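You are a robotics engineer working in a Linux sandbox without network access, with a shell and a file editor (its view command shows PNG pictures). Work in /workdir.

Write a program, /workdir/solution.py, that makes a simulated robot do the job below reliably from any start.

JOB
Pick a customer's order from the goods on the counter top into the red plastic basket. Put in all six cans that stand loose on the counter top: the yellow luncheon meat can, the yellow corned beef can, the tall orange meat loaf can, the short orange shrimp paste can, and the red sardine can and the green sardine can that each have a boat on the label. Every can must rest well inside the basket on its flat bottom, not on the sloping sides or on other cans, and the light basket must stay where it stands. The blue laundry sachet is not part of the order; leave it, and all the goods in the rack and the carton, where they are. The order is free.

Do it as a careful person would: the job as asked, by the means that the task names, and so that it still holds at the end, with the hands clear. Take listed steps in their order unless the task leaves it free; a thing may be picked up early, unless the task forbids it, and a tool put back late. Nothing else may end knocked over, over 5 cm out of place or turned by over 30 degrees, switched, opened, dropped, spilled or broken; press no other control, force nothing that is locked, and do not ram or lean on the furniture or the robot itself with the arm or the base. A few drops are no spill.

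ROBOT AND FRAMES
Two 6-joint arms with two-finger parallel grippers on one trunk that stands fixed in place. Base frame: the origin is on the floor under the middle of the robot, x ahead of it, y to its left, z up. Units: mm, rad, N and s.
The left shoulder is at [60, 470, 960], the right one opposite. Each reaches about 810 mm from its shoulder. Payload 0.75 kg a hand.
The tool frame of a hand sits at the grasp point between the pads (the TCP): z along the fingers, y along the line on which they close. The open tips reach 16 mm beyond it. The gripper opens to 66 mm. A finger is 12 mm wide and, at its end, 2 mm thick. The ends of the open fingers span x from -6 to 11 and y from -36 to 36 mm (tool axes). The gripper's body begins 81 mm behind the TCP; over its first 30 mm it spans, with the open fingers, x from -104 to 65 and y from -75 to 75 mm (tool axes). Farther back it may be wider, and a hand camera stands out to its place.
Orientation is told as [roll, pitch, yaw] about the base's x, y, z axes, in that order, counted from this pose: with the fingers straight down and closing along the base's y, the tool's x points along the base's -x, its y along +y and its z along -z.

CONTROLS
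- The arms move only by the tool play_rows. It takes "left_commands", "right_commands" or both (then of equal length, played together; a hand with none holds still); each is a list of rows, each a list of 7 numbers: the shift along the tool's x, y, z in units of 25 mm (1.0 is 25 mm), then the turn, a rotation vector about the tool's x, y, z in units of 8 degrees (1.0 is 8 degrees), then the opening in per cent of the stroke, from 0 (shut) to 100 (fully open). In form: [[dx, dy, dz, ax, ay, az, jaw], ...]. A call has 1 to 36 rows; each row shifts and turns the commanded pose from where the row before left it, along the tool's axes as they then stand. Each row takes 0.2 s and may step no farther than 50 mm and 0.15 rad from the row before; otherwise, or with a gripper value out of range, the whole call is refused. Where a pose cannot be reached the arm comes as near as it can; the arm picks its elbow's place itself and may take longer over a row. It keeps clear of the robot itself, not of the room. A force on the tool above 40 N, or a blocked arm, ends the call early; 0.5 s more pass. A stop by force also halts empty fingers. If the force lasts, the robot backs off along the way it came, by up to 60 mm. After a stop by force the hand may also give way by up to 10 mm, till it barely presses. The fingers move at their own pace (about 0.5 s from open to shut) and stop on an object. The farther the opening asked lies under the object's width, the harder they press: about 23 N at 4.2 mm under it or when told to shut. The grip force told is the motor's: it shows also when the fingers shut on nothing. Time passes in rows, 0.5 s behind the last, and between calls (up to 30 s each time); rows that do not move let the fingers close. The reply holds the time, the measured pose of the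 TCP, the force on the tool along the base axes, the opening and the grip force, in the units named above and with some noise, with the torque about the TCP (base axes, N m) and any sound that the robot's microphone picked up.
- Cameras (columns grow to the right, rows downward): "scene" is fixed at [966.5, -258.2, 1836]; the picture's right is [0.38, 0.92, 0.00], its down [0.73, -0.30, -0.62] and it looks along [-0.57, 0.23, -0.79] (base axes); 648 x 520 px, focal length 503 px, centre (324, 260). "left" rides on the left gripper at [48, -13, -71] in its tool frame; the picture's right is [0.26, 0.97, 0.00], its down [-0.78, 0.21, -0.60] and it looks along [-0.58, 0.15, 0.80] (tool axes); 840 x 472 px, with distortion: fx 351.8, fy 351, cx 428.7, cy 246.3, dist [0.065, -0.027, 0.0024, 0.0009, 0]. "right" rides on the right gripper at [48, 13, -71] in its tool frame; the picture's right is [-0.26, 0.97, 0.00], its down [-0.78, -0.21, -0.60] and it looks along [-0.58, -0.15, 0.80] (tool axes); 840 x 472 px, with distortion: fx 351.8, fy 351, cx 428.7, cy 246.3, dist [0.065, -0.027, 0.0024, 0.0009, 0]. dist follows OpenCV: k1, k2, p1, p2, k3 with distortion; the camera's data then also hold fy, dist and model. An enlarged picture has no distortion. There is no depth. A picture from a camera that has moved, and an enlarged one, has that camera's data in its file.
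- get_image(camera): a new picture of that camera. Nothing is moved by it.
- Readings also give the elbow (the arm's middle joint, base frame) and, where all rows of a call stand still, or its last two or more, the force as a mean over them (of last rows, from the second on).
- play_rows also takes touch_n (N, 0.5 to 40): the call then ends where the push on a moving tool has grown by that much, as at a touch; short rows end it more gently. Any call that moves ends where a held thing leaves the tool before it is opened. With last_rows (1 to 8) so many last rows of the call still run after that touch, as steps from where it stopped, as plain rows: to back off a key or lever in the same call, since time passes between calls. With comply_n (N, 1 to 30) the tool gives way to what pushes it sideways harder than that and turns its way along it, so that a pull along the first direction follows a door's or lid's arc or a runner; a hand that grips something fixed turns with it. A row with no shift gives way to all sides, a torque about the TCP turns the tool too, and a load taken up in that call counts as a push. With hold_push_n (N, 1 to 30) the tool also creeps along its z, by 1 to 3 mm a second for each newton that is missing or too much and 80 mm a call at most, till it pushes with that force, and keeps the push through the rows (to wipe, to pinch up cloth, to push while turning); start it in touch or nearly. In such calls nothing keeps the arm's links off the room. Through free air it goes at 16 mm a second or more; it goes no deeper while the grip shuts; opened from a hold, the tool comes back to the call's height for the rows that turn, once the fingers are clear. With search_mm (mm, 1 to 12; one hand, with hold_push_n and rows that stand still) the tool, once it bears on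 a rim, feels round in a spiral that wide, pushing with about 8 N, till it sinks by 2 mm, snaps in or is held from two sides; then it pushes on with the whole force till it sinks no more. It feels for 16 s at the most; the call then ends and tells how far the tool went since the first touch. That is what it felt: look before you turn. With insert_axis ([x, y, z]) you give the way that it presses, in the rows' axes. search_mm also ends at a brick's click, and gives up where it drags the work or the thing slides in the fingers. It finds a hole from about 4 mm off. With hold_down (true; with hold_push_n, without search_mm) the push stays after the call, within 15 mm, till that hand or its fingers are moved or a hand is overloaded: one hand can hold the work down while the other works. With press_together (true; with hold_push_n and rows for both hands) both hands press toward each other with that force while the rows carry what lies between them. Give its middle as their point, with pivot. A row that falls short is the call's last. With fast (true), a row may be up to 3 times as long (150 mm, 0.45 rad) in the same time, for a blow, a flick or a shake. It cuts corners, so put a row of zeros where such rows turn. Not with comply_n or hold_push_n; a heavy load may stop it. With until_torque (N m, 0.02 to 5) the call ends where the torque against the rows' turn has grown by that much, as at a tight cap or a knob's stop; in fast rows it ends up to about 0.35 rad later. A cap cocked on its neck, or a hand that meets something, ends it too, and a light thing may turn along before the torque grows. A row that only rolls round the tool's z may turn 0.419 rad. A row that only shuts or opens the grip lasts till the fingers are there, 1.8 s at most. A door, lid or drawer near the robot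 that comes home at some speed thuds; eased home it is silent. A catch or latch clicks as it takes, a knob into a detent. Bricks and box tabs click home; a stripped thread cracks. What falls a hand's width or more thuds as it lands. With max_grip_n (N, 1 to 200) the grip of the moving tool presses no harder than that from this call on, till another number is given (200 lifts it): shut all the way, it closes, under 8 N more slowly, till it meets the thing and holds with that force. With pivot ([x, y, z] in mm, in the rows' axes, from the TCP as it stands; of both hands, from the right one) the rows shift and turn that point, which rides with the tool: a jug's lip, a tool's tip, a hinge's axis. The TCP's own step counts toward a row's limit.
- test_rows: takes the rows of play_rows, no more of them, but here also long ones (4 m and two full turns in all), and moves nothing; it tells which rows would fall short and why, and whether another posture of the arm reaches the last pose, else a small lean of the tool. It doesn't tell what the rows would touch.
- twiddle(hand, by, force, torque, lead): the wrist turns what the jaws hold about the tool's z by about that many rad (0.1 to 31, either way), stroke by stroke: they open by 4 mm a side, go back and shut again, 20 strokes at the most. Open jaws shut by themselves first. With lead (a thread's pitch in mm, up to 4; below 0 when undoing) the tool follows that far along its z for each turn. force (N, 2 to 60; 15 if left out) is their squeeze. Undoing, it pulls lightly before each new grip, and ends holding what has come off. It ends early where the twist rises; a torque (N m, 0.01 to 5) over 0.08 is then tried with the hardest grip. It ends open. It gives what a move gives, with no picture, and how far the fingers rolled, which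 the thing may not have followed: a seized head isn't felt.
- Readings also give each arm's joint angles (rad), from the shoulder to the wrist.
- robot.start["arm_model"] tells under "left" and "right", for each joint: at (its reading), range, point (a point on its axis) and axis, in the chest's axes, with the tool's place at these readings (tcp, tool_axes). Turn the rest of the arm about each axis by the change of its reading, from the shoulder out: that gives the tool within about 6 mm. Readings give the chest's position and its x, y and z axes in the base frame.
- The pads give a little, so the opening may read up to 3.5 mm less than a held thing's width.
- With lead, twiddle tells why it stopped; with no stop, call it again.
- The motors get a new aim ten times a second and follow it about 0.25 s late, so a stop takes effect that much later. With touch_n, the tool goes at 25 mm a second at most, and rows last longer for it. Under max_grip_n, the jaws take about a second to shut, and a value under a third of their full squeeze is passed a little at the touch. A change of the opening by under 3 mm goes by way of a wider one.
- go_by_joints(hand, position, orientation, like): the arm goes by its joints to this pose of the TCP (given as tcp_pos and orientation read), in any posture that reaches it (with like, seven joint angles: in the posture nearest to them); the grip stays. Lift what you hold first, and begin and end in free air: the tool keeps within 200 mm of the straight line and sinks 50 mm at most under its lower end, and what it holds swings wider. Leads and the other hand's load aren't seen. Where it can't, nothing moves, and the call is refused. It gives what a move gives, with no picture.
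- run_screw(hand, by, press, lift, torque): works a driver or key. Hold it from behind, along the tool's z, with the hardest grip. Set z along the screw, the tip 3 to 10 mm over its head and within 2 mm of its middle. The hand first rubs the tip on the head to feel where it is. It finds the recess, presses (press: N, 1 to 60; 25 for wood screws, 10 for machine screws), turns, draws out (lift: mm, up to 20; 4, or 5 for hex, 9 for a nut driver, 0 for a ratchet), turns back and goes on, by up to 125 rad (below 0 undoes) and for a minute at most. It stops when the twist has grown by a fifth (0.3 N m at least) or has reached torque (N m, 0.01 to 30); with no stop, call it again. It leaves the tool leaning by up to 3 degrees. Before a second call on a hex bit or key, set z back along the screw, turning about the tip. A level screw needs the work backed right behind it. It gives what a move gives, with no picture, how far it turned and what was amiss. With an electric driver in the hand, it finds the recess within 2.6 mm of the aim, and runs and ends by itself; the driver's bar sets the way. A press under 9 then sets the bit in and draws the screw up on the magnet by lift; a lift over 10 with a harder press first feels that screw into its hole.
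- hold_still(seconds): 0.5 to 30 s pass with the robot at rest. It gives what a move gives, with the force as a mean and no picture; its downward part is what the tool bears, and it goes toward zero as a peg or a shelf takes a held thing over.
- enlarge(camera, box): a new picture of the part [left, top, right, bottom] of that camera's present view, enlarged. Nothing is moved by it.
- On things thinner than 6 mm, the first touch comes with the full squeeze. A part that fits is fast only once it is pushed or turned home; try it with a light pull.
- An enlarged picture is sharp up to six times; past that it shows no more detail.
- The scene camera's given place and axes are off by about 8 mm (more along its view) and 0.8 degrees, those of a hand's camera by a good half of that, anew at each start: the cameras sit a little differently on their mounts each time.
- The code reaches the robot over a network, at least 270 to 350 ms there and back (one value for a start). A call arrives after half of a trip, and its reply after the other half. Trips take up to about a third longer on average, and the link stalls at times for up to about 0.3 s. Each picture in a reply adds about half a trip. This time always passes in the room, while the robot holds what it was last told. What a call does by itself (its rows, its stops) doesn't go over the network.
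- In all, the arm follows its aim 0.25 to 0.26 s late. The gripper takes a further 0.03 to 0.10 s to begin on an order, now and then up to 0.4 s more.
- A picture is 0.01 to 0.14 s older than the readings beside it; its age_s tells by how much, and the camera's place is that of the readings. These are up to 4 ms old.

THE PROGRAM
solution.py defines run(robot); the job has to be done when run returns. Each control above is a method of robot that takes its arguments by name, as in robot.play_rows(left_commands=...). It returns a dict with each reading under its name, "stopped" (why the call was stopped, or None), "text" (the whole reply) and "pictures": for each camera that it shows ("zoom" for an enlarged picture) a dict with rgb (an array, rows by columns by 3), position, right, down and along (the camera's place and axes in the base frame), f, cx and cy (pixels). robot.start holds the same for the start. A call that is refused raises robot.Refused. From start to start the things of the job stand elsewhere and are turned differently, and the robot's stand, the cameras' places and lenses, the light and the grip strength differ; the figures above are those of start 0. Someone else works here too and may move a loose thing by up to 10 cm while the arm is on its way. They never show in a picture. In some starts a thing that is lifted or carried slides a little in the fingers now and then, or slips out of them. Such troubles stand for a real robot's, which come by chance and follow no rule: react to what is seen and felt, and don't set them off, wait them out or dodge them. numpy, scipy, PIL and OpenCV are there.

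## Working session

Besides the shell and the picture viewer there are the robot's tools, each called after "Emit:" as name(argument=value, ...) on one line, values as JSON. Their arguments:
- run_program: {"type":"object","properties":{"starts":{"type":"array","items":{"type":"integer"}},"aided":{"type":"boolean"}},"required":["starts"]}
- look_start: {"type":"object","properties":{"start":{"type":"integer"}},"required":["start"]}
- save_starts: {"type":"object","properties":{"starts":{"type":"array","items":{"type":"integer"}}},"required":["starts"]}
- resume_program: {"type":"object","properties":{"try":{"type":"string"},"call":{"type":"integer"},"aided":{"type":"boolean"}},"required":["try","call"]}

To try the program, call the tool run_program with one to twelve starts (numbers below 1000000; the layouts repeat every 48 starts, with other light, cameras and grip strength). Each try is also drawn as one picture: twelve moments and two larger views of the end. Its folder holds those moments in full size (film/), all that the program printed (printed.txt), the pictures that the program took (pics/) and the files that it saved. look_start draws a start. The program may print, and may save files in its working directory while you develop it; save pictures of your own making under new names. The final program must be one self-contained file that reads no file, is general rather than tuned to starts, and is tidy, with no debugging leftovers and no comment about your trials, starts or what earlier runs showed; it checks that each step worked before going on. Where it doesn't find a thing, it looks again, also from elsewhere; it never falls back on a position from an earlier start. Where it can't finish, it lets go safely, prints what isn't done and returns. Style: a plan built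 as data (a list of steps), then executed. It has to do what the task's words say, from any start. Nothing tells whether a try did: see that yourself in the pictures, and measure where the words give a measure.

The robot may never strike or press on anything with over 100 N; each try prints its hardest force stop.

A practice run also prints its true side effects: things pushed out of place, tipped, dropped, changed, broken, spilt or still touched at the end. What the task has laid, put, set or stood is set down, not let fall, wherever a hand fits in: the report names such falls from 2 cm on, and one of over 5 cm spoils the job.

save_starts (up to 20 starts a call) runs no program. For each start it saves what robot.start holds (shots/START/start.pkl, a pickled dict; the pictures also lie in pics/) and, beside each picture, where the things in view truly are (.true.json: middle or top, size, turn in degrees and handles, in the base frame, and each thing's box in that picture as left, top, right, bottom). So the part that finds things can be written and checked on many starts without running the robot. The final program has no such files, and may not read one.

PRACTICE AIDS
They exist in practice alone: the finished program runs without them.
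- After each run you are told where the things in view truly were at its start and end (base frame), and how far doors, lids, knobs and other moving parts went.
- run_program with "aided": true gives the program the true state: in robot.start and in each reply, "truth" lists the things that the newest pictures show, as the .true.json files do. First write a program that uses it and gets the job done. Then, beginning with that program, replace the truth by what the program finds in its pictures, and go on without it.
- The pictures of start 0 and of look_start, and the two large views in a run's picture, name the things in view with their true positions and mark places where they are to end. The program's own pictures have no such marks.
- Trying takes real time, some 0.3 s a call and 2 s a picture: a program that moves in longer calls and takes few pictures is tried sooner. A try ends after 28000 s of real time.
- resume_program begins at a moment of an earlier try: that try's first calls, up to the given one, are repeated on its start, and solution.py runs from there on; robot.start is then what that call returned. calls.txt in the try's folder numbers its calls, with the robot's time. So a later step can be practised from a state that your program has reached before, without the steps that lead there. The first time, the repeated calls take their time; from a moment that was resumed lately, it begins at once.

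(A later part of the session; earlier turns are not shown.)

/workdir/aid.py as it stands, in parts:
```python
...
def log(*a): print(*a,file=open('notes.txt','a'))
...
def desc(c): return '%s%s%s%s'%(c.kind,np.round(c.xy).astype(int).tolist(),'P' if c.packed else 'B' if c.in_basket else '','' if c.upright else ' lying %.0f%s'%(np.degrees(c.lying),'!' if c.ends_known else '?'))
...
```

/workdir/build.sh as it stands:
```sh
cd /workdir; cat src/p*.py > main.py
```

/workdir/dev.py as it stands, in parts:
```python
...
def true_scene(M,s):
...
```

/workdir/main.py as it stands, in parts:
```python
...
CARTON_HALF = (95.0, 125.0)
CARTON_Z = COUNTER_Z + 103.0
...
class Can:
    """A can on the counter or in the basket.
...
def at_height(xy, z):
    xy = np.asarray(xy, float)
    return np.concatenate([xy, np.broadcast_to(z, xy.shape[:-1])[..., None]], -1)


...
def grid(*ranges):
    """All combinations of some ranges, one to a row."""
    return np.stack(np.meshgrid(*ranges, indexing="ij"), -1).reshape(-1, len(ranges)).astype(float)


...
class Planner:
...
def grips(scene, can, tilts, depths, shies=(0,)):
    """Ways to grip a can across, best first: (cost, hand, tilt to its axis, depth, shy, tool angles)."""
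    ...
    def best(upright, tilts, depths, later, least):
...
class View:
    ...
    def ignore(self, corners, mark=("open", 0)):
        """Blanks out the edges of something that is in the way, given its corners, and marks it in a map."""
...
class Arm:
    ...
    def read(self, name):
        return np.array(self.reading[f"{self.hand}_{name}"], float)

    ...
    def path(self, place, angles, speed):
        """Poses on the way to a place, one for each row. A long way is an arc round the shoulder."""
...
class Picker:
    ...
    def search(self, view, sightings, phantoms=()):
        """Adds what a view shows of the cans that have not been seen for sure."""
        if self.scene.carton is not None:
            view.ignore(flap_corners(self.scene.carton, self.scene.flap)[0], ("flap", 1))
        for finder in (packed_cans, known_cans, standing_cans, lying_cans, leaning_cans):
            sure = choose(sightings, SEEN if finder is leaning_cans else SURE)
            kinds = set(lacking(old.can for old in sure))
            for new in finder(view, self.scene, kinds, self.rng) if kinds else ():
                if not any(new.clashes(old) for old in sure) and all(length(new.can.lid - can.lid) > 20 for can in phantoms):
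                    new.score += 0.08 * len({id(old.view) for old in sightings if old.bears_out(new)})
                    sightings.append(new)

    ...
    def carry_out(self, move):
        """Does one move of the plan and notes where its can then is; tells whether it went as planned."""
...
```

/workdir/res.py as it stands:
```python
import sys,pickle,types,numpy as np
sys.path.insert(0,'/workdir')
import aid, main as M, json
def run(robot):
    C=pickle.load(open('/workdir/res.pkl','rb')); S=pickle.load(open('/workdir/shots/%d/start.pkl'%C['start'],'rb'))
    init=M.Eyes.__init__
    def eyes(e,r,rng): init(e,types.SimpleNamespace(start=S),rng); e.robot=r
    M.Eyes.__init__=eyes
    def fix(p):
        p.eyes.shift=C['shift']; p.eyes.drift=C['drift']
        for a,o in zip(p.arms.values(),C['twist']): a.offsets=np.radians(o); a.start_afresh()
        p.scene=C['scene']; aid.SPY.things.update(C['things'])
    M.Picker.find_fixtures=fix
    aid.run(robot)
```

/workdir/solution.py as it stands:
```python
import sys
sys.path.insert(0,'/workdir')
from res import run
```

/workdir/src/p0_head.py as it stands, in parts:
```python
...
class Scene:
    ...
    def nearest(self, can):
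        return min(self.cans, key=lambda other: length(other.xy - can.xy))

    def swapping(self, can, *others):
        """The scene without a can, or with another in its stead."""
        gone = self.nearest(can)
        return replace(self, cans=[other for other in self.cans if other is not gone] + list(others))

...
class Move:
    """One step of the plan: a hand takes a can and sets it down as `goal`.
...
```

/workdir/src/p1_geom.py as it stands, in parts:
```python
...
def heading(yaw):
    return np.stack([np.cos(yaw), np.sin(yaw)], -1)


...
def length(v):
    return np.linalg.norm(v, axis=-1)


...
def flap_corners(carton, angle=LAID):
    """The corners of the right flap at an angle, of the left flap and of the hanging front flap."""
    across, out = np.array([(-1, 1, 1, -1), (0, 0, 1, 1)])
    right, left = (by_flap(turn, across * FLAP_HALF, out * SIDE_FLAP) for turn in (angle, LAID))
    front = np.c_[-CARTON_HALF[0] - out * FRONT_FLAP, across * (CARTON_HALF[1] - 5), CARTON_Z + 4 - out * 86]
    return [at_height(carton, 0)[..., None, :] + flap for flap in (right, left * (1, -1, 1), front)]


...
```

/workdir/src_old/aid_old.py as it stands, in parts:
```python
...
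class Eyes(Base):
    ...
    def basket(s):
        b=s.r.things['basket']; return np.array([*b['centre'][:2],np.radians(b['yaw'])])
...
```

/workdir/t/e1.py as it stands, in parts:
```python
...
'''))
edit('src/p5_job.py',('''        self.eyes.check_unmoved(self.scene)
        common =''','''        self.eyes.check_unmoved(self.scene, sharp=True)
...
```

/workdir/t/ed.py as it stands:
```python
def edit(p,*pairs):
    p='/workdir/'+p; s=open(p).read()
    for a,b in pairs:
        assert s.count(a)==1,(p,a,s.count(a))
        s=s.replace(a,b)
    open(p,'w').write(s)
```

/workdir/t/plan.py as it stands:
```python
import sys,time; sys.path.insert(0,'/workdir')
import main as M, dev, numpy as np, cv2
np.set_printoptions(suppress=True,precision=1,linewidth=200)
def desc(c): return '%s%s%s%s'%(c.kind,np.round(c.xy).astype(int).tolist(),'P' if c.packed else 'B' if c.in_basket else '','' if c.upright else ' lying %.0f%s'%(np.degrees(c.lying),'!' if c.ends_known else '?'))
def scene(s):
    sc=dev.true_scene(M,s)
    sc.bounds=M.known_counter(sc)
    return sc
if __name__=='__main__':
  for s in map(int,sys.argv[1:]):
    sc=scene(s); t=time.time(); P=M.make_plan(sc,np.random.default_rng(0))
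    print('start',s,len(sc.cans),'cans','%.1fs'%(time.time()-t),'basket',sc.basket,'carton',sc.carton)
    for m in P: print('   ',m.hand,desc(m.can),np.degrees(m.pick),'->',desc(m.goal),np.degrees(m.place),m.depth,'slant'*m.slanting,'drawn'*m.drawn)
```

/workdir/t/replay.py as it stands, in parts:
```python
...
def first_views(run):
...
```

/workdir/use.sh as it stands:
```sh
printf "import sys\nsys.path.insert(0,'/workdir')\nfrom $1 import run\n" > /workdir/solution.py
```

```bash
cd /workdir; cat > stage.py <<'E'
"""practice only: leans cans on things, then lets the program find and pack them"""
import sys,numpy as np
sys.path.insert(0,'/workdir')
import aid, main as M
def lean(p,can,goal):
    rest=p.scene.swapping(can); tilts=np.radians(np.arange(8,72,9)); best=None
    keep=M.OVERLAP
    G={}
    for g in M.grips(rest,goal,np.r_[tilts,-tilts],(24,)): G.setdefault((g[1],round(g[2],3)),g)
    for g in M.grips(rest,can,np.r_[tilts,-tilts],(24,)):
        h=G.get((g[1],round(g[2],3)))
        if h and (best is None or g[0]+h[0]<best[0]): best=(g[0]+h[0],M.Move(g[1],can,g[5],goal,h[5],24.,0.,slanting=True))
    aid.log('## STAGE',best and best[0])
    if best:
        p.carry_out(best[1]); c=p.scene.nearest(goal); c.lying=None; c.slope=0.; c.packed=False
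def run(robot):
    survey=M.Picker.survey; first=[True]
    def staged(p):
        survey(p)
        if first:
            first.clear(); sc=p.scene; Y=sorted([c for c in sc.cans if c.kind=='yellow'],key=lambda c:c.xy[1])
            lean(p,Y[1],M.Can('yellow',sc.carton+(-166,-10),lying=0.,slope=np.radians(45)))
            o=[c for c in sc.cans if c.kind=='green'][0]; yaw=sc.basket[2] if np.cos(sc.basket[2]-.8)>0 else sc.basket[2]+np.pi
            lean(p,o,M.Can('green',sc.basket[:2]+77*M.heading(yaw),True,lying=yaw,slope=np.radians(48)))
            survey(p)
    M.Picker.survey=staged
    aid.desc=(lambda d:lambda c:d(c)+(' slope %.0f'%np.degrees(c.slope) if c.slope else ''))(aid.desc)
    aid.run(robot)
E
sh use.sh stage; cd t; python - <<'E'
from plan import *
for s in range(48):
    try: sc=scene(s)
    except Exception as e: print(s,e); continue
    if sc.carton is not None and sc.carton[0]<760: print(s,sc.carton,sc.basket[:2],round(np.degrees(sc.basket[2])),[desc(c) for c in sc.cans if c.kind in('yellow','red')])
E
```

```text
1 [755. 450.] [495. 205.] 174 ['red[526, 460]', 'yellow[554, 605]', 'yellow[360, 474]']
2 [755. 350.] [417. -14.] -89 ['red[579, 264]', 'yellow[541, 373]', 'yellow[520, 180]']
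3 [706. 350.] [529. -63.] -15 ['red[635, 143]', 'yellow[448, 369]', 'yellow[355, 187]']
5 [755. 400.] [504.  20.] -177 ['red[588, 202]', 'yellow[469, 410]', 'yellow[482, 204]']
6 [705. 400.] [425. 121.] -92 ['red[434, 332]', 'yellow[403, 589]', 'yellow[360, 431]']
7 [655. 400.] [503. -25.] -95 ['red[573, 189]', 'yellow[381, 425]', 'yellow[279, 253]']
8 [755. 400.] [443. -22.] 105 ['red[530, 323]', 'yellow[383, 390]', 'yellow[414, 205]']
9 [755. 400.] [510.  63.] 180 ['red[524, 221]', 'yellow[390, 332]', 'yellow[409, 240]']
11 [755. 400.] [477. 187.] 5 ['red[485, 379]', 'yellow[462, 594]', 'yellow[391, 395]']
12 [705. 250.] [445.  18.] -176 ['red[385, 188]', 'yellow[531, 386]', 'yellow[314, 329]']
13 [705. 350.] [410. -57.] 31 ['red[564, 149]', 'yellow[364, 297]', 'yellow[483, 248]']
14 [705. 350.] [386. 145.] 97 ['red[492, 419]', 'yellow[437, 504]', 'yellow[401, 369]']
15 [656. 400.] [415. -16.] -163 ['red[646, 200]', 'yellow[343, 348]', 'yellow[298, 189]']
16 [755. 400.] [454. -83.] 68 ['red[528, 259]', 'yellow[505, 134]', 'yellow[390, 153]']
17 [755. 450.] [435.  22.] 96 ['red[635, 189]', 'yellow[582, 278]', 'yellow[411, 221]']
18 [705. 350.] [450. -20.] -84 ['red[332, 181]', 'yellow[372, 373]', 'yellow[312, 266]']
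21 [705. 350.] [407.  37.] 175 ['red[497, 375]', 'yellow[324, 334]', 'yellow[418, 307]']
23 [706. 350.] [ 408. -107.] -111 ['red[515, 192]', 'yellow[323, 296]', 'yellow[368, 112]']
24 [705. 450.] [381. -80.] 81 ['red[514, 208]', 'yellow[485, 422]', 'yellow[326, 329]']
27 [755. 400.] [ 457. -119.] -14 ['red[590, 185]', 'yellow[547, 273]', 'yellow[374, 129]']
29 [655. 500.] [343.  25.] 70 ['red[512, 250]', 'yellow[373, 282]', 'yellow[273, 307]']
30 [755. 400.] [447. 203.] 178 ['red[536, 361]', 'yellow[438, 577]', 'yellow[391, 432]']
34 [705. 400.] [418.   1.] 68 ['red[621, 189]', 'yellow[538, 426]', 'yellow[438, 317]']
35 [655. 400.] [347.  58.] 178 ['red[353, 216]', 'yellow[462, 311]', 'yellow[357, 334]']
36 [755. 450.] [462. -54.] 2 ['red[534, 199]', 'yellow[407, 265]', 'yellow[396, 127]']
37 [655. 400.] [348.  -8.] -12 ['red[482, 270]', 'yellow[401, 409]', 'yellow[321, 182]']
41 [705. 400.] [449. 147.] -76 ['red[517, 427]', 'yellow[477, 528]', 'yellow[393, 431]']
43 [655. 400.] [365.  22.] 8 ['red[607, 224]', 'yellow[337, 399]', 'yellow[362, 304]']
47 [655. 400.] [530.  57.] -178 ['red[625, 216]', 'yellow[373, 378]', 'yellow[353, 243]']
```

Emit:
run_program(starts=[103,85], aided=true)

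```text
start 103: the program ran to its end; ended at 607 s after 336 calls; force stops 1, the hardest at 40 N; side effects: none; picture: runs/038_start103/film.png
truly, at the start (base frame, mm): shrimp paste can middle [564.0, -255.0, 947.0], turned 117.0 degrees; plastic basket middle [503.0, -25.0, 963.0], turned -95.0 degrees; luncheon meat can middle [279.0, 253.0, 964.0], turned 128.0 degrees; boat-label sardine can middle [341.0, -335.0, 964.0], turned 178.0 degrees; boat-label sardine can middle [573.0, 189.0, 964.0], turned -139.0 degrees; corned beef can middle [381.0, 425.0, 964.0], turned -86.0 degrees; meat loaf can middle [462.0, -291.0, 964.0], turned 176.0 degrees; red basket handle middle [439.0, -20.0, 1010.0], turned to -0.0 degrees (shut 0.0, open 180.0); cloth drawer middle [398.0, -141.0, 848.0], slid to 0.0 (shut 0.0, open 280.0); sardine carton right flap middle [655.0, 229.0, 1017.0], turned to 186.0 degrees (shut 0.0, open 194.0); sardine carton front flap middle [544.0, 400.0, 983.0], turned to 248.0 degrees (shut 0.0, open 252.0)
truly, at the end (base frame, mm): shrimp paste can middle [542.0, 32.0, 950.0], turned 77.0 degrees; plastic basket middle [504.0, -26.0, 963.0], turned -95.0 degrees; luncheon meat can middle [478.0, 52.0, 967.0], turned 118.0 degrees; boat-label sardine can middle [528.0, -93.0, 967.0], turned 168.0 degrees; boat-label sardine can middle [479.0, -13.0, 967.0], turned -179.0 degrees; corned beef can middle [554.0, -30.0, 967.0], turned -109.0 degrees; meat loaf can middle [465.0, -83.0, 967.0], turned -174.0 degrees; cloth drawer middle [398.0, -141.0, 848.0], slid to 0.0 (shut 0.0, open 280.0); red basket handle middle [440.0, -20.0, 1010.0], turned to -0.0 degrees (shut 0.0, open 180.0); card drawer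 middle [398.0, 432.0, 848.0], slid to 0.0 (shut 0.0, open 280.0)
truly, parts that move: red basket handle turns from 0 (shut) to 180 (open) degrees: -0 at the start, -0 to -0 on the way, -0 at the end; cloth drawer slides from 0 (shut) to 280 (open) mm: 0 at the start, 0 to 0 on the way, 0 at the end; sardine carton right flap turns from 0 (shut) to 194 (open) degrees: 186 at the start, 186 to 186 on the way, 186 at the end; sardine carton front flap turns from 0 (shut) to 252 (open) degrees: 248 at the start, 248 to 250.1 on the way, 250.1 at the end; card drawer slides from 0 (shut) to 280 (open) mm: 0 at the start, 0 to 0 on the way, 0 at the end; sardine carton left flap turns from 0 (shut) to 194 (open) degrees: 186 at the start, 186 to 186 on the way, 186 at the end

start 85: the program ran to its end; ended at 605 s after 354 calls; force stops 1, the hardest at 40 N; side effects: none; picture: runs/038_start85/film.png
truly, at the start (base frame, mm): shrimp paste can middle [558.0, -158.0, 947.0], turned 51.0 degrees; plastic basket middle [348.0, -8.0, 963.0], turned -12.0 degrees; luncheon meat can middle [321.0, 182.0, 964.0], turned 83.0 degrees; boat-label sardine can middle [365.0, -214.0, 964.0], turned -85.0 degrees; boat-label sardine can middle [482.0, 270.0, 964.0], turned -49.0 degrees; corned beef can middle [401.0, 409.0, 964.0], turned 59.0 degrees; meat loaf can middle [349.0, -319.0, 964.0], turned 109.0 degrees; red basket handle middle [334.0, -71.0, 1010.0], turned to -0.0 degrees (shut 0.0, open 180.0); sardine carton front flap middle [544.0, 400.0, 983.0], turned to 248.0 degrees (shut 0.0, open 252.0); sardine carton right flap middle [655.0, 229.0, 1017.0], turned to 186.0 degrees (shut 0.0, open 194.0)
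truly, at the end (base frame, mm): shrimp paste can middle [309.0, 46.0, 950.0], turned 121.0 degrees; plastic basket middle [349.0, -8.0, 963.0], turned -12.0 degrees; luncheon meat can middle [268.0, -8.0, 967.0], turned 13.0 degrees; boat-label sardine can middle [375.0, 29.0, 967.0], turned -13.0 degrees; boat-label sardine can middle [323.0, -48.0, 967.0], turned -89.0 degrees; corned beef can middle [389.0, -62.0, 967.0], turned 31.0 degrees; meat loaf can middle [429.0, -7.0, 967.0], turned 129.0 degrees; red basket handle middle [336.0, -71.0, 1010.0], turned to -0.0 degrees (shut 0.0, open 180.0); cloth drawer middle [398.0, -141.0, 848.0], slid to 0.0 (shut 0.0, open 280.0); card drawer middle [398.0, 432.0, 848.0], slid to 0.0 (shut 0.0, open 280.0)
truly, parts that move: red basket handle turns from 0 (shut) to 180 (open) degrees: -0 at the start, -0 to -0 on the way, -0 at the end; sardine carton front flap turns from 0 (shut) to 252 (open) degrees: 248 at the start, 248 to 252 on the way, 252 at the end; sardine carton right flap turns from 0 (shut) to 194 (open) degrees: 186 at the start, 186 to 186 on the way, 186 at the end; card drawer slides from 0 (shut) to 280 (open) mm: 0 at the start, 0 to 0 on the way, 0 at the end; cloth drawer slides from 0 (shut) to 280 (open) mm: 0 at the start, 0 to 0 on the way, 0 at the end; sardine carton left flap turns from 0 (shut) to 194 (open) degrees: 186 at the start, 186 to 186 on the way, 186 at the end; sardine carton back flap turns from 0 (shut) to 196 (open) degrees: 192 at the start, 192 to 192 on the way, 192 at the end
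```

```bash
cd /workdir; for r in 038_start103 038_start85; do echo == $r; grep -v '^   l\|^   shut\|^   open' runs/$r/notes.txt | head -34 | cut -c1-330; done
```

```text
== 038_start103
  look_at 11 [495.8  -5.2] left
  look_at 15 [495.8  -5.2] right
FIX 24 basket [500.6 -19.9] 267 (array([503., -25.]), -95.0) carton [650.5 405.3] [655. 400.] sachet [722.2 -45. ] shift [  4.8 -14.7   3.6] drift {'left': array([-6.6, -1.2,  0. ]), 'right': array([6.6, 1.2, 0. ])} twist [array([0.7, 2.5, 1.2]), array([ 2.6, -2.3,  1.8])]
  look_at 29 [ 561.3 -249.4] None
  look_at 33 [ 340.5 -329.7] None
## STAGE 0.0040364179996462985
MOVE 37 t71 left yellow[375, 436] [-25.  62.   0.] -> yellow[484, 395] lying 0? slope 45 [ 0. 17.  0.] depth 24.0 0.0 slant 
## STAGE None
  look_at 69 [ 338.2 -328.5] None
SURVEY 73 t142 cpu37 green[339, -329] e7; red[569, 195] e7; yellow[272, 263] e12; orange[461, -286] e5; short[561, -249] e6; yellow[484, 402] lying 1! slope 39 e11 TILT49 | scores [0.96, 0.9, 0.83, 0.82, 0.72, 0.64]
PLAN 73 cpu59 [('r', 'short', 'short[540, 37]P'), ('l', 'yellow', 'yellow[552, -26]P'), ('r', 'green', 'green[525, -86]P'), ('l', 'red', 'red[480, -11]P'), ('r', 'orange', 'orange[462, -77]P'), ('l', 'yellow', 'yellow[480, 52]P')]
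PLAN 73 cpu59 [('l', 'yellow', 'yellow[395, 265]'), ('r', 'short', 'short[540, 37]P'), ('l', 'yellow', 'yellow[552, -26]P'), ('r', 'green', 'green[525, -86]P'), ('l', 'red', 'red[480, -11]P'), ('r', 'orange', 'orange[462, -77]P'), ('l', 'yellow', 'yellow[480, 52]P')]
PLAN 73 cpu59 [('l', 'red', 'red[506, 206]'), ('l', 'yellow', 'yellow[395, 265]'), ('r', 'short', 'short[540, 37]P'), ('l', 'yellow', 'yellow[552, -26]P'), ('r', 'green', 'green[525, -86]P'), ('l', 'red', 'red[480, -11]P'), ('r', 'orange', 'orange[462, -77]P'), ('l', 'yellow', 'yellow[480, 52]P')]
MOVE 73 t142 left red[569, 195] [-10.  63.  -0.] -> red[506, 206] [-10.  63.  -0.] depth 36.0 0.0 slant drawn
  look_at 101 [ 338.9 -328.7] None
SURVEY 105 t218 cpu68 green[338, -330] e6; red[507, 207] e7; yellow[484, 402] lying 1! slope 39 e11 TILT49; yellow[272, 263] e12; orange[461, -286] e5; short[561, -249] e6 | scores [0.95, 0.91, 0.88, 0.83, 0.82, 0.72]
MOVE 105 t218 left yellow[484, 402] lying 1! slope 39 [ 0.7 11.2 -1. ] -> yellow[395, 265] [-80.  62.  -0.] depth 30.0 0.0 slant 
  look_at 135 [ 338.2 -329.6] None
SURVEY 139 t278 cpu79 green[339, -329] e6; red[507, 208] e8; yellow[272, 263] e12; orange[461, -286] e5; yellow[394, 268] e9; short[561, -249] e6 | scores [0.97, 0.91, 0.83, 0.82, 0.81, 0.72]
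MOVE 139 t278 right short[561, -249] [100.  53.   0.] -> short[540, 37]P [60. 53.  0.] depth 14.0 0.0  
  look_at 171 [ 338.8 -329. ] None
SURVEY 175 t344 cpu90 green[339, -330] e6; red[507, 208] e8; yellow[272, 263] e12; orange[461, -286] e5; yellow[394, 268] e9; short[538, 39]P e8 | scores [0.97, 0.91, 0.83, 0.82, 0.81, 0.66]
MOVE 175 t344 left yellow[395, 265] [-70.  53.   0.] -> yellow[552, -26]P [-40.  53.   0.] depth 14.0 0.0  
  look_at 205 [ 339.4 -329.7] None
SURVEY 209 t402 cpu99 green[339, -329] e6; yellow[551, -24]P e7; red[507, 208] e8; yellow[272, 263] e12; orange[461, -286] e5; short[538, 39]P e8 | scores [0.96, 0.96, 0.91, 0.83, 0.82, 0.65]
MOVE 209 t402 right green[339, -329] [30. 28.  0.] -> green[525, -86]P [20. 28.  0.] depth 14.0 0.0  
SURVEY 242 t448 cpu106 green[524, -87]P e6; yellow[551, -24]P e7; red[507, 208] e8; orange[461, -286] e5; yellow[272, 263] e12; short[538, 39]P e8 | scores [1.05, 0.96, 0.91, 0.83, 0.83, 0.65]
MOVE 242 t448 left red[506, 206] [-10.  28.   0.] -> red[480, -11]P [-50.  28.   0.] depth 14.0 0.0  
   STOP 262 stopped in row 3 (left hand): the force on the tool passed its limit at 40 N (the readings are from after the stop); the commanded pose is now the measured one []
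SURVEY 275 t500 cpu115 green[525, -87]P e7; red[475, -7]P e7; yellow[551, -24]P e7; orange[461, -286] e5; yellow[272, 263] e12; short[539, 39]P e8 | scores [1.03, 0.97, 0.92, 0.83, 0.82, 0.65]
PLAN 275 cpu120 [('r', 'orange', 'orange[462, -77]P'), ('l', 'yellow', 'yellow[477, 55]P')]
MOVE 275 t500 right orange[461, -286] [20. 20.  0.] -> orange[462, -77]P [30. 20.  0.] depth 14.0 0.0  
SURVEY 305 t552 cpu129 green[525, -87]P e7; red[475, -7]P e7; orange[462, -77]P e7; yellow[551, -24]P e6; yellow[272, 263] e12; short[539, 39]P e8 | scores [0.99, 0.98, 0.98, 0.92, 0.82, 0.65]
MOVE 305 t552 left yellow[272, 263] [-40.  20.   0.] -> yellow[477, 55]P [-50.  20.   0.] depth 14.0 0.0  
== 038_start85
  look_at 11 [348.3   1.1] left
  look_at 15 [348.3   1.1] right
FIX 24 basket [349.6  -5.3] -12 (array([348.,  -8.]), -12.0) carton [656.7 403.2] [656. 400.] sachet [605.4 -45. ] shift [ 1.4 -6.4 -2.1] drift {'left': array([-2.2,  3.4,  0. ]), 'right': array([ 2.2, -3.4,  0. ])} twist [array([2.4, 1.9, 0.8]), array([-0.4, -0.9,  2.6])]
  look_at 29 [ 353.4 -314.9] None
  look_at 33 [ 368.4 -210.2] None
## STAGE 0.003648707996115812
MOVE 37 t64 left yellow[401, 411] [ 5. 62.  0.] -> yellow[491, 393] lying 0? slope 45 [ 0. 17.  0.] depth 24.0 0.0 slant 
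## STAGE 0.37896164997285436
MOVE 64 t114 right green[365, -210] [ 0. 71.  0.] -> green[425, -21]B lying -12? slope 48 [-7.2 29.3  8.8] depth 24.0 0.0 slant 
SURVEY 100 t167 cpu46 short[561, -154] e5; red[483, 272] e2; orange[353, -315] e6; yellow[322, 183] e1; yellow[495, 391] lying -2! slope 45 e3 TILT45; green[429, -22]B lying 350! slope 45 e4 TILT45 | scores [1.03, 0.98, 0.95, 0.8, 0.65, 0.62]
PLAN 100 cpu58 [('r', 'short', 'short[314, 46]P'), ('l', 'red', 'red[389, -56]P'), ('r', 'orange', 'orange[431, -8]P'), ('l', 'yellow', 'yellow[377, 28]P'), ('l', 'green', 'green[272, -2]P'), ('l', 'yellow', 'yellow[326, -41]P')]
PLAN 100 cpu58 [('l', 'green', 'green[305, 265]'), ('r', 'short', 'short[314, 46]P'), ('l', 'red', 'red[389, -56]P'), ('r', 'orange', 'orange[431, -8]P'), ('l', 'yellow', 'yellow[377, 28]P'), ('l', 'green', 'green[272, -2]P'), ('l', 'yellow', 'yellow[326, -41]P')]
PLAN 100 cpu58 [('l', 'yellow', 'yellow[350, 325]'), ('l', 'green', 'green[305, 265]'), ('r', 'short', 'short[314, 46]P'), ('l', 'red', 'red[389, -56]P'), ('r', 'orange', 'orange[431, -8]P'), ('l', 'yellow', 'yellow[377, 28]P'), ('l', 'green', 'green[272, -2]P'), ('l', 'yellow', 'yellow[326, -41]P')]
MOVE 100 t167 left yellow[495, 391] lying -2! slope 45 [-0.9  7.9  1.7] -> yellow[350, 325] [-40.  53.   0.] depth 44.0 0.0 slant 
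SURVEY 133 t241 cpu70 short[561, -154] e5; red[483, 272] e2; orange[353, -315] e6; yellow[354, 323] e3; green[429, -22]B lying 350! slope 45 e4 TILT45; yellow[322, 183] e1 | scores [1.03, 0.98, 0.95, 0.88, 0.88, 0.79]
MOVE 133 t241 left green[429, -22]B lying 350! slope 45 [-11.9  34.7  -8.9] -> green[305, 265] [ 0. 80.  0.] depth 30.0 0.0 slant 
SURVEY 166 t296 cpu79 short[561, -154] e5; red[482, 272] e2; orange[353, -315] e6; yellow[353, 321] e1; yellow[322, 183] e1; green[308, 261] e1 | scores [1.03, 0.97, 0.95, 0.86, 0.7, 0.67]
PLAN 166 cpu89 [('r', 'short', 'short[311, 46]P'), ('l', 'yellow', 'yellow[392, -56]P'), ('r', 'orange', 'orange[431, -2]P'), ('l', 'green', 'green[374, 28]P'), ('l', 'yellow', 'yellow[272, -8]P'), ('l', 'red', 'red[326, -44]P')]
MOVE 166 t296 right short[561, -154] [30. 28.  0.] -> short[311, 46]P [100.  28.   0.] depth 14.0 0.0  
SURVEY 196 t353 cpu96 red[482, 272] e2; orange[353, -315] e6; yellow[353, 321] e1; yellow[322, 183] e1; green[308, 261] e1; short[310, 46]P e2 | scores [0.97, 0.95, 0.86, 0.69, 0.67, 0.65]
MOVE 196 t353 left yellow[353, 321] [-90.  35.   0.] -> yellow[392, -56]P [-70.  35.   0.] depth 14.0 0.0  
   STOP 214 stopped in row 3 (left hand): the force on the tool passed its limit at 40 N (the readings are from after the stop); the commanded pose is now the measured one []
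SURVEY 231 t407 cpu104 red[482, 272] e2; orange[353, -315] e6; yellow[391, -62]P e2; green[309, 261] e1; yellow[322, 183] e1; short[310, 46]P e2 | scores [0.98, 0.95, 0.92, 0.88, 0.69, 0.65]
PLAN 231 cpu108 [('r', 'orange', 'orange[431, -5]P'), ('l', 'green', 'green[377, 34]P'), ('l', 'yellow', 'yellow[272, -5]P'), ('l', 'red', 'red[326, -44]P')]
MOVE 231 t407 right orange[353, -315] [30. 28.  0.] -> orange[431, -5]P [50. 28.  0.] depth 14.0 0.0  
SURVEY 261 t458 cpu117 red[483, 272] e2; yellow[391, -62]P e2; orange[431, -7]P e2; green[309, 261] e1; yellow[322, 183] e1; short[310, 46]P e1 | scores [0.97, 0.93, 0.91, 0.88, 0.69, 0.65]
MOVE 261 t458 left green[309, 261] [-50.  28.   0.] -> green[377, 34]P [ 0. 28.  0.] depth 14.0 0.0  
SURVEY 292 t506 cpu127 red[483, 272] e266; yellow[391, -62]P e2; green[376, 31]P e261; orange[431, -7]P e2; yellow[322, 183] e1; short[310, 46]P e1 | scores [0.98, 0.92, 0.91, 0.9, 0.79, 0.64]
MOVE 292 t506 left yellow[322, 183] [-50.  20.   0.] -> yellow[272, -5]P [-120.   20.    0.] depth 14.0 0.0  
SURVEY 322 t552 cpu136 red[483, 272] e266; yellow[391, -62]P e2; green[376, 31]P e261; yellow[269, -9]P e1; orange[431, -7]P e2; short[311, 46]P e2 | scores [0.99, 0.93, 0.92, 0.91, 0.91, 0.63]
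MOVE 322 t552 left red[482, 272] [ 0. 28.  0.] -> red[326, -44]P [-40.  28.   0.] depth 14.0 0.0  
SURVEY 354 t602 cpu146 yellow[391, -62]P e2; yellow[269, -9]P e1; red[324, -49]P e93; orange[431, -7]P e2; green[377, 31]P e96; short[311, 45]P e2 | scores [0.93, 0.92, 0.91, 0.9, 0.86, 0.63]
PLAN 354 cpu146 []
END t602 calls 354 cpu 146 [('short', 8.9, 0, 923.0), ('yellow', 11.8, 0, 923.0), ('green', 18.3, 0, 923.0), ('red', 21.1, 0, 923.0), ('yellow', 8.9, 0, 923.0), ('orange', 12.4, 0, 923.0)]
```

```bash
cd /workdir; ls -la runs/034*/first.pkl; cd t; cat > phantom2.py <<'E'
import sys; sys.path.insert(0,'/workdir'); sys.path.insert(0,'/workdir/t')
from replay import *
from plan import desc
for run in sys.argv[1:]:
    if not os.path.exists(f'/workdir/runs/{run}/first.pkl'): continue
    V,sc=first_views('runs/'+run); T=dev.true_scene(M,int(run.split('start')[1]))
    for v in V:
        v.ignore(M.flap_corners(sc.carton)[0],('flap',1))
        for f in (M.lying_cans,M.leaning_cans):
            S=sorted([x for x in f(v,sc,set(M.ORDER),rng) if min(M.length(x.can.xy-c.xy) for c in T.cans)>44],key=lambda x:-x.score)
            print(run,v.file,f.__name__,[(desc(x.can),round(float(x.score),2)) for x in S[:3]],flush=True)
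E
timeout 570 python phantom2.py 034_start47 034_start45 034_start43
```

```text
ls: cannot access 'runs/034*/first.pkl': No such file or directory
```

```bash
cd /workdir; python -m pyflakes main.py 2>&1 | head; awk 'length>127{print FILENAME": "FNR": "length}' main.py; python - <<'E'
import ast,re,collections
s=open('/workdir/main.py').read(); t=ast.parse(s)
names=set()
for n in ast.walk(t):
    if isinstance(n,(ast.FunctionDef,ast.ClassDef)): names.add(n.name)
    if isinstance(n,ast.Name) and isinstance(n.ctx,ast.Store): names.add(n.id)
    if isinstance(n,ast.alias): names.add(n.asname or n.name)
    if isinstance(n,ast.arg): names.add(n.arg)
c=collections.Counter(re.findall(r'\w+',s))
print([n for n in names if c[n]<2])
E
grep -n -i 'truth\|open(\|pickle\|debug\|trial\|earlier' main.py; wc -l main.py
```

```text
python3.13: No module named pyflakes
['run']
1877 main.py
```

Emit:
save_starts(starts=[103,85])

```text
shots/103: start.pkl, pics/000_scene.true.json, pics/000_right.true.json, pics/000_left.true.json
shots/85: start.pkl, pics/000_scene.true.json, pics/000_right.true.json, pics/000_left.true.json
```

```bash
cd /workdir/t; timeout 570 python phantom2.py 038_start103 038_start85; rm -f ../runs/038*/first.pkl; cd ..; sh build.sh && cp main.py solution.py && cp main.py main_039.py && cp -r src src_039; python -c "import solution; print(solution.run)"
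```

```text
<function run at 0x7f2de5ed5300>
```

```bash
cd /workdir/t; sed -i '/first.pkl/d' phantom2.py; timeout 570 python phantom2.py 038_start103 038_start85; rm -f ../runs/038*/first.pkl
```

```text
038_start103 034_zoom.png lying_cans [('red[492, -121]B lying 40?', 0.32), ('green[602, 545] lying 10?', 0.28), ('red[516, 136] lying 16?', 0.27)]
038_start103 034_zoom.png leaning_cans [('green[585, 553] lying 278!', 0.54), ('green[588, 547] lying 275!', 0.5), ('red[524, 164] lying 464!', 0.38)]
038_start103 037_right.png lying_cans [('red[493, -125]B lying 132?', 0.22), ('red[515, 133] lying 2?', 0.2), ('red[488, -165] lying 17?', 0.18)]
038_start103 037_right.png leaning_cans [('red[530, 122] lying 294?', 0.15), ('red[510, 81]B lying 322?', 0.14), ('red[439, 5]B lying 167?', 0.14)]
038_start103 043_right.png lying_cans [('red[526, -94]B lying 125?', 0.34), ('red[632, -53] lying 267!', 0.31), ('red[505, -109]B lying 125?', 0.3)]
038_start103 043_right.png leaning_cans [('orange[505, -271] lying 194!', 0.38), ('red[607, -64] lying -0?', 0.29), ('red[608, -43] lying -2?', 0.27)]
038_start85 034_zoom.png lying_cans [('short[339, -384] lying 170?', 0.4), ('red[278, 96] lying 53!', 0.33), ('orange[322, -375] lying 156?', 0.32)]
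038_start85 034_zoom.png leaning_cans [('green[357, -276] lying 80!', 0.51), ('red[288, -193] lying 73!', 0.43), ('short[345, -371] lying 260?', 0.42)]
038_start85 037_right.png lying_cans [('red[274, -113] lying 1?', 0.27), ('red[258, -24]B lying -4?', 0.24), ('red[286, -128] lying 5?', 0.23)]
038_start85 037_right.png leaning_cans [('red[282, -109] lying 14?', 0.22), ('red[284, -122] lying 11?', 0.21), ('red[310, 44]B lying 294?', 0.18)]
038_start85 042_right.png lying_cans [('red[262, -37]B lying -0?', 0.4), ('red[256, 16]B lying 7?', 0.35), ('red[258, -14]B lying 1?', 0.33)]
038_start85 042_right.png leaning_cans [('orange[681, 265] lying 93?', 0.25), ('orange[647, 265] lying 92?', 0.24), ('red[455, -9]B lying 21?', 0.24)]
```

```bash
cd /workdir/t; python - <<'E'
from ed import edit
edit('src/p5_job.py',
('''        """Adds what a view shows of the cans that have not been seen for sure."""
        if self.scene.carton is not None:
''','''        """Adds what a view shows, outside the carton, of the cans that have not been seen for sure."""
        if self.scene.carton is not None:
            view.ignore(at_height(self.scene.carton + grid((-1, 1), (-1, 1)) * CARTON_HALF, CARTON_Z))
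'''))
E
sed -i "s/^        v.ignore(M.flap_corners/        v.ignore(M.at_height(sc.carton+M.grid((-1,1),(-1,1))*M.CARTON_HALF,M.CARTON_Z)); v.ignore(M.flap_corners/" phantom2.py; cd ..; sh build.sh; cd t; timeout 500 python phantom2.py 038_start103 | head -2; rm -f ../runs/038*/first.pkl; cd ..; cp main.py solution.py; cp main.py main_039.py; rm -rf src_039; cp -r src src_039; python - <<'E'
import numpy as np
r=np.random.default_rng(20251222); L=r.permutation(48)[:12]
print([(int(48*r.integers(100,20000)+l),int(l)) for l in L])
E
```

```text
038_start103 034_zoom.png lying_cans [('red[492, -121]B lying 41?', 0.31), ('red[516, 136] lying 16?', 0.27), ('red[506, 165] lying 15?', 0.24)]
038_start103 034_zoom.png leaning_cans [('red[524, 164] lying 464!', 0.38), ('short[701, 120] lying 448!', 0.23), ('red[364, 2] lying 489!', 0.21)]
[(177855, 15), (383468, 44), (174388, 4), (83167, 31), (98321, 17), (874546, 34), (170028, 12), (156270, 30), (901504, 16), (379106, 2), (29099, 11), (405923, 35)]
Traceback (most recent call last):
  File "/workdir/t/phantom2.py", line 10, in <module>
    print(run,v.file,f.__name__,[(desc(x.can),round(float(x.score),2)) for x in S[:3]],flush=True)
    ~~~~~^^^^^^^^^^^^^^^^^^^^^^^^^^^^^^^^^^^^^^^^^^^^^^^^^^^^^^^^^^^^^^^^^^^^^^^^^^^^^^^^^^^^^^^^^
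BrokenPipeError: [Errno 32] Broken pipe
Exception ignored on flushing sys.stdout:
BrokenPipeError: [Errno 32] Broken pipe
```

Emit:
run_program(starts=[177855,383468,174388,83167,98321,874546])

```text
start 177855: the program ran to its end; ended at 621 s after 326 calls; force stops 2, the hardest at 40 N; side effects: none; picture: runs/040_start177855/film.png
truly, at the start (base frame, mm): shrimp paste can middle [465.0, -233.0, 947.0], turned -80.0 degrees; plastic basket middle [415.0, -16.0, 963.0], turned -163.0 degrees; luncheon meat can middle [298.0, 189.0, 964.0], turned 32.0 degrees; boat-label sardine can middle [313.0, -217.0, 964.0], turned -91.0 degrees; boat-label sardine can middle [646.0, 200.0, 964.0], turned -13.0 degrees; corned beef can middle [343.0, 348.0, 964.0], turned 44.0 degrees; meat loaf can middle [346.0, -339.0, 964.0], turned 4.0 degrees; sardine carton front flap middle [543.0, 400.0, 983.0], turned to 248.0 degrees (shut 0.0, open 252.0); fish-label sardine can middle [598.0, 487.0, 968.0], turned -92.0 degrees; price card middle [580.0, -350.0, 920.0], turned -82.0 degrees; sardine carton left flap middle [655.0, 571.0, 1017.0], turned to 186.0 degrees (shut 0.0, open 194.0); fish-label sardine can middle [655.0, 487.0, 968.0], turned -163.0 degrees; fish-label sardine can middle [655.0, 429.0, 968.0], turned 19.0 degrees; fish-label sardine can middle [655.0, 371.0, 968.0], turned 2.0 degrees; sardine carton middle [655.0, 400.0, 970.0], turned -90.0 degrees; fish-label sardine can middle [655.0, 313.0, 968.0], turned 92.0 degrees
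truly, at the end (base frame, mm): shrimp paste can middle [433.0, 40.0, 950.0], turned -40.0 degrees; plastic basket middle [416.0, -16.0, 963.0], turned -163.0 degrees; luncheon meat can middle [368.0, 7.0, 967.0], turned 32.0 degrees; boat-label sardine can middle [465.0, -36.0, 967.0], turned -110.0 degrees; boat-label sardine can middle [335.0, -50.0, 967.0], turned -103.0 degrees; corned beef can middle [402.0, -63.0, 967.0], turned 4.0 degrees; meat loaf can middle [495.0, 18.0, 967.0], turned 4.0 degrees; red basket handle middle [397.0, 46.0, 1010.0], turned to -0.0 degrees (shut 0.0, open 180.0); cloth drawer middle [398.0, -141.0, 848.0], slid to 0.0 (shut 0.0, open 280.0); card drawer middle [398.0, 432.0, 848.0], slid to 0.0 (shut 0.0, open 280.0)
truly, parts that move: sardine carton front flap turns from 0 (shut) to 252 (open) degrees: 248 at the start, 248 to 248.1 on the way, 248.1 at the end; sardine carton left flap turns from 0 (shut) to 194 (open) degrees: 186 at the start, 186 to 186.1 on the way, 186.1 at the end; red basket handle turns from 0 (shut) to 180 (open) degrees: -0 at the start, -0 to -0 on the way, -0 at the end; sardine carton right flap turns from 0 (shut) to 194 (open) degrees: 186 at the start, 56.9 to 186 on the way, 184.4 at the end; cloth drawer slides from 0 (shut) to 280 (open) mm: 0 at the start, 0 to 0 on the way, 0 at the end; card drawer slides from 0 (shut) to 280 (open) mm: 0 at the start, 0 to 0 on the way, 0 at the end; sardine carton back flap turns from 0 (shut) to 196 (open) degrees: 192.1 at the start, 192.1 to 192.2 on the way, 192.2 at the end

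start 383468: the program ran to its end; ended at 367 s after 218 calls; force stops 0; side effects: none; picture: runs/040_start383468/film.png
truly, at the start (base frame, mm): shrimp paste can middle [573.0, -144.0, 947.0], turned -113.0 degrees; plastic basket middle [443.0, 60.0, 963.0], turned 1.0 degrees; luncheon meat can middle [511.0, 326.0, 964.0], turned -12.0 degrees; boat-label sardine can middle [382.0, -104.0, 964.0], turned -96.0 degrees; boat-label sardine can middle [479.0, 216.0, 964.0], turned -150.0 degrees; corned beef can middle [375.0, 548.0, 964.0], turned -12.0 degrees; meat loaf can middle [486.0, -171.0, 964.0], turned -180.0 degrees; red basket handle middle [444.0, -4.0, 1010.0], turned to -0.0 degrees (shut 0.0, open 180.0)
truly, at the end (base frame, mm): shrimp paste can middle [436.0, 85.0, 950.0], turned -93.0 degrees; plastic basket middle [444.0, 61.0, 963.0], turned 1.0 degrees; luncheon meat can middle [522.0, 44.0, 967.0], turned -51.0 degrees; boat-label sardine can middle [391.0, 24.0, 967.0], turned -86.0 degrees; boat-label sardine can middle [459.0, 15.0, 967.0], turned -110.0 degrees; corned beef can middle [369.0, 84.0, 967.0], turned -73.0 degrees; meat loaf can middle [496.0, 101.0, 967.0], turned 180.0 degrees; red basket handle middle [445.0, -3.0, 1010.0], turned to -0.0 degrees (shut 0.0, open 180.0)
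truly, parts that move: red basket handle turns from 0 (shut) to 180 (open) degrees: -0 at the start, -0 to -0 on the way, -0 at the end; sardine carton front flap turns from 0 (shut) to 252 (open) degrees: 248 at the start, 248 to 248 on the way, 248 at the end; sardine carton right flap turns from 0 (shut) to 194 (open) degrees: 186 at the start, 186 to 186 on the way, 186 at the end; cloth drawer slides from 0 (shut) to 280 (open) mm: 0 at the start, 0 to 0 on the way, 0 at the end; card drawer slides from 0 (shut) to 280 (open) mm: 0 at the start, 0 to 0 on the way, 0 at the end; sardine carton left flap turns from 0 (shut) to 194 (open) degrees: 186 at the start, 186 to 186 on the way, 186 at the end

start 174388: the program ran to its end; ended at 464 s after 259 calls; force stops 2, the hardest at 40 N; side effects: none; picture: runs/040_start174388/film.png
truly, at the start (base frame, mm): shrimp paste can middle [593.0, -280.0, 947.0], turned -19.0 degrees; plastic basket middle [499.0, 9.0, 963.0], turned 174.0 degrees; luncheon meat can middle [442.0, 262.0, 964.0], turned -108.0 degrees; boat-label sardine can middle [449.0, -185.0, 964.0], turned -135.0 degrees; boat-label sardine can middle [574.0, 198.0, 964.0], turned 57.0 degrees; corned beef can middle [526.0, 290.0, 964.0], turned -44.0 degrees; meat loaf can middle [502.0, -341.0, 964.0], turned 98.0 degrees; red basket handle middle [506.0, 73.0, 1010.0], turned to -0.0 degrees (shut 0.0, open 180.0)
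truly, at the end (base frame, mm): shrimp paste can middle [546.0, 49.0, 950.0], turned 71.0 degrees; plastic basket middle [499.0, 9.0, 963.0], turned 174.0 degrees; luncheon meat can middle [586.0, -6.0, 967.0], turned -129.0 degrees; boat-label sardine can middle [482.0, 53.0, 967.0], turned -134.0 degrees; boat-label sardine can middle [419.0, 27.0, 967.0], turned 67.0 degrees; corned beef can middle [522.0, -26.0, 967.0], turned -53.0 degrees; meat loaf can middle [454.0, -28.0, 967.0], turned 130.0 degrees
truly, parts that move: red basket handle turns from 0 (shut) to 180 (open) degrees: -0 at the start, -0 to -0 on the way, -0 at the end; sardine carton right flap turns from 0 (shut) to 194 (open) degrees: 186 at the start, 186 to 186 on the way, 186 at the end; sardine carton front flap turns from 0 (shut) to 252 (open) degrees: 248 at the start, 248 to 248 on the way, 248 at the end; cloth drawer slides from 0 (shut) to 280 (open) mm: 0 at the start, 0 to 0 on the way, 0 at the end; sardine carton left flap turns from 0 (shut) to 194 (open) degrees: 186 at the start, 186 to 186 on the way, 186 at the end; sardine carton back flap turns from 0 (shut) to 196 (open) degrees: 192 at the start, 192 to 192 on the way, 192 at the end
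Trouble: the can slipped out of the fingers.
Trouble: the can slipped out of the fingers.

start 83167: the program ran to its end; ended at 732 s after 392 calls; force stops 6, the hardest at 40 N; side effects: none; picture: runs/040_start83167/film.png
truly, at the start (base frame, mm): shrimp paste can middle [647.0, -145.0, 947.0], turned -130.0 degrees; plastic basket middle [587.0, 65.0, 963.0], turned -82.0 degrees; luncheon meat can middle [490.0, 338.0, 964.0], turned 69.0 degrees; boat-label sardine can middle [377.0, -101.0, 964.0], turned 164.0 degrees; boat-label sardine can middle [590.0, 381.0, 964.0], turned 157.0 degrees; corned beef can middle [390.0, 345.0, 964.0], turned 114.0 degrees; meat loaf can middle [496.0, -207.0, 964.0], turned -165.0 degrees; red basket handle middle [523.0, 56.0, 1010.0], turned to -0.0 degrees (shut 0.0, open 180.0)
truly, at the end (base frame, mm): shrimp paste can middle [646.0, 18.0, 950.0], turned -161.0 degrees; plastic basket middle [587.0, 62.0, 963.0], turned -82.0 degrees; luncheon meat can middle [559.0, 51.0, 967.0], turned 61.0 degrees; boat-label sardine can middle [585.0, -17.0, 967.0], turned 164.0 degrees; boat-label sardine can middle [548.0, 121.0, 967.0], turned 127.0 degrees; corned beef can middle [610.0, 128.0, 967.0], turned 100.0 degrees; meat loaf can middle [637.0, 77.0, 967.0], turned -154.0 degrees
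truly, parts that move: red basket handle turns from 0 (shut) to 180 (open) degrees: -0 at the start, -0 to -0 on the way, -0 at the end; sardine carton right flap turns from 0 (shut) to 194 (open) degrees: 186 at the start, 186 to 186 on the way, 186 at the end; sardine carton front flap turns from 0 (shut) to 252 (open) degrees: 248 at the start, 248 to 248 on the way, 248 at the end; cloth drawer slides from 0 (shut) to 280 (open) mm: 0 at the start, 0 to 0 on the way, 0 at the end; card drawer slides from 0 (shut) to 280 (open) mm: 0 at the start, 0 to 0 on the way, 0 at the end; sardine carton back flap turns from 0 (shut) to 196 (open) degrees: 192 at the start, 192 to 192 on the way, 192 at the end; sardine carton left flap turns from 0 (shut) to 194 (open) degrees: 186 at the start, 186 to 186 on the way, 186 at the end
Trouble: the can slipped out of the fingers.
Trouble: the can slipped out of the fingers.
Trouble: the yellow can landed on something.

start 98321: the program ran to its end; ended at 525 s after 289 calls; force stops 0; side effects: none; picture: runs/040_start98321/film.png
truly, at the start (base frame, mm): shrimp paste can middle [613.0, -242.0, 947.0], turned 164.0 degrees; plastic basket middle [435.0, 22.0, 963.0], turned 96.0 degrees; luncheon meat can middle [411.0, 221.0, 964.0], turned 108.0 degrees; boat-label sardine can middle [374.0, -362.0, 964.0], turned -87.0 degrees; boat-label sardine can middle [635.0, 189.0, 964.0], turned 3.0 degrees; corned beef can middle [582.0, 278.0, 964.0], turned -69.0 degrees; meat loaf can middle [556.0, -387.0, 964.0], turned -46.0 degrees; red basket handle middle [499.0, 29.0, 1010.0], turned to -0.0 degrees (shut 0.0, open 180.0); card drawer middle [498.0, 482.0, 848.0], slid to 0.0 (shut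 0.0, open 280.0); sardine carton front flap middle [644.0, 450.0, 983.0], turned to 248.0 degrees (shut 0.0, open 252.0); cloth drawer middle [498.0, -91.0, 848.0], slid to 0.0 (shut 0.0, open 280.0)
truly, at the end (base frame, mm): shrimp paste can middle [488.0, 8.0, 950.0], turned 174.0 degrees; plastic basket middle [436.0, 22.0, 963.0], turned 96.0 degrees; luncheon meat can middle [408.0, 94.0, 967.0], turned 108.0 degrees; boat-label sardine can middle [393.0, -32.0, 967.0], turned 154.0 degrees; boat-label sardine can middle [458.0, -50.0, 967.0], turned -78.0 degrees; corned beef can middle [419.0, 31.0, 967.0], turned -59.0 degrees; meat loaf can middle [468.0, 72.0, 967.0], turned -6.0 degrees
truly, parts that move: red basket handle turns from 0 (shut) to 180 (open) degrees: -0 at the start, -0 to -0 on the way, -0 at the end; card drawer slides from 0 (shut) to 280 (open) mm: 0 at the start, 0 to 0 on the way, 0 at the end; sardine carton front flap turns from 0 (shut) to 252 (open) degrees: 248 at the start, 248 to 248 on the way, 248 at the end; cloth drawer slides from 0 (shut) to 280 (open) mm: 0 at the start, 0 to 0 on the way, 0 at the end; sardine carton right flap turns from 0 (shut) to 194 (open) degrees: 186 at the start, 186 to 186 on the way, 186 at the end
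Trouble: the can slipped out of the fingers.

start 874546: the program ran to its end; ended at 441 s after 251 calls; force stops 1, the hardest at 40 N; side effects: none; picture: runs/040_start874546/film.png
truly, at the start (base frame, mm): shrimp paste can middle [473.0, -285.0, 947.0], turned -18.0 degrees; plastic basket middle [418.0, 1.0, 963.0], turned 68.0 degrees; luncheon meat can middle [438.0, 317.0, 964.0], turned 70.0 degrees; boat-label sardine can middle [360.0, -212.0, 964.0], turned 15.0 degrees; boat-label sardine can middle [621.0, 189.0, 964.0], turned -56.0 degrees; corned beef can middle [538.0, 426.0, 964.0], turned -92.0 degrees; meat loaf can middle [452.0, -429.0, 964.0], turned -90.0 degrees; red basket handle middle [478.0, -23.0, 1010.0], turned to -0.0 degrees (shut 0.0, open 180.0); price card middle [630.0, -350.0, 920.0], turned -82.0 degrees
truly, at the end (base frame, mm): shrimp paste can middle [396.0, 55.0, 950.0], turned 32.0 degrees; plastic basket middle [418.0, 0.0, 963.0], turned 68.0 degrees; luncheon meat can middle [461.0, 14.0, 967.0], turned 10.0 degrees; boat-label sardine can middle [462.0, 80.0, 967.0], turned 26.0 degrees; boat-label sardine can middle [380.0, -69.0, 967.0], turned -136.0 degrees; corned beef can middle [379.0, -1.0, 967.0], turned 178.0 degrees; meat loaf can middle [449.0, -53.0, 967.0], turned -91.0 degrees
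truly, parts that move: red basket handle turns from 0 (shut) to 180 (open) degrees: -0 at the start, -0 to -0 on the way, -0 at the end; sardine carton right flap turns from 0 (shut) to 194 (open) degrees: 186 at the start, 186 to 186 on the way, 186 at the end; cloth drawer slides from 0 (shut) to 280 (open) mm: 0 at the start, 0 to 0 on the way, 0 at the end; sardine carton front flap turns from 0 (shut) to 252 (open) degrees: 248 at the start, 248 to 248 on the way, 248 at the end; card drawer slides from 0 (shut) to 280 (open) mm: 0 at the start, 0 to 0 on the way, 0 at the end; sardine carton left flap turns from 0 (shut) to 194 (open) degrees: 186 at the start, 186 to 186 on the way, 186 at the end
```

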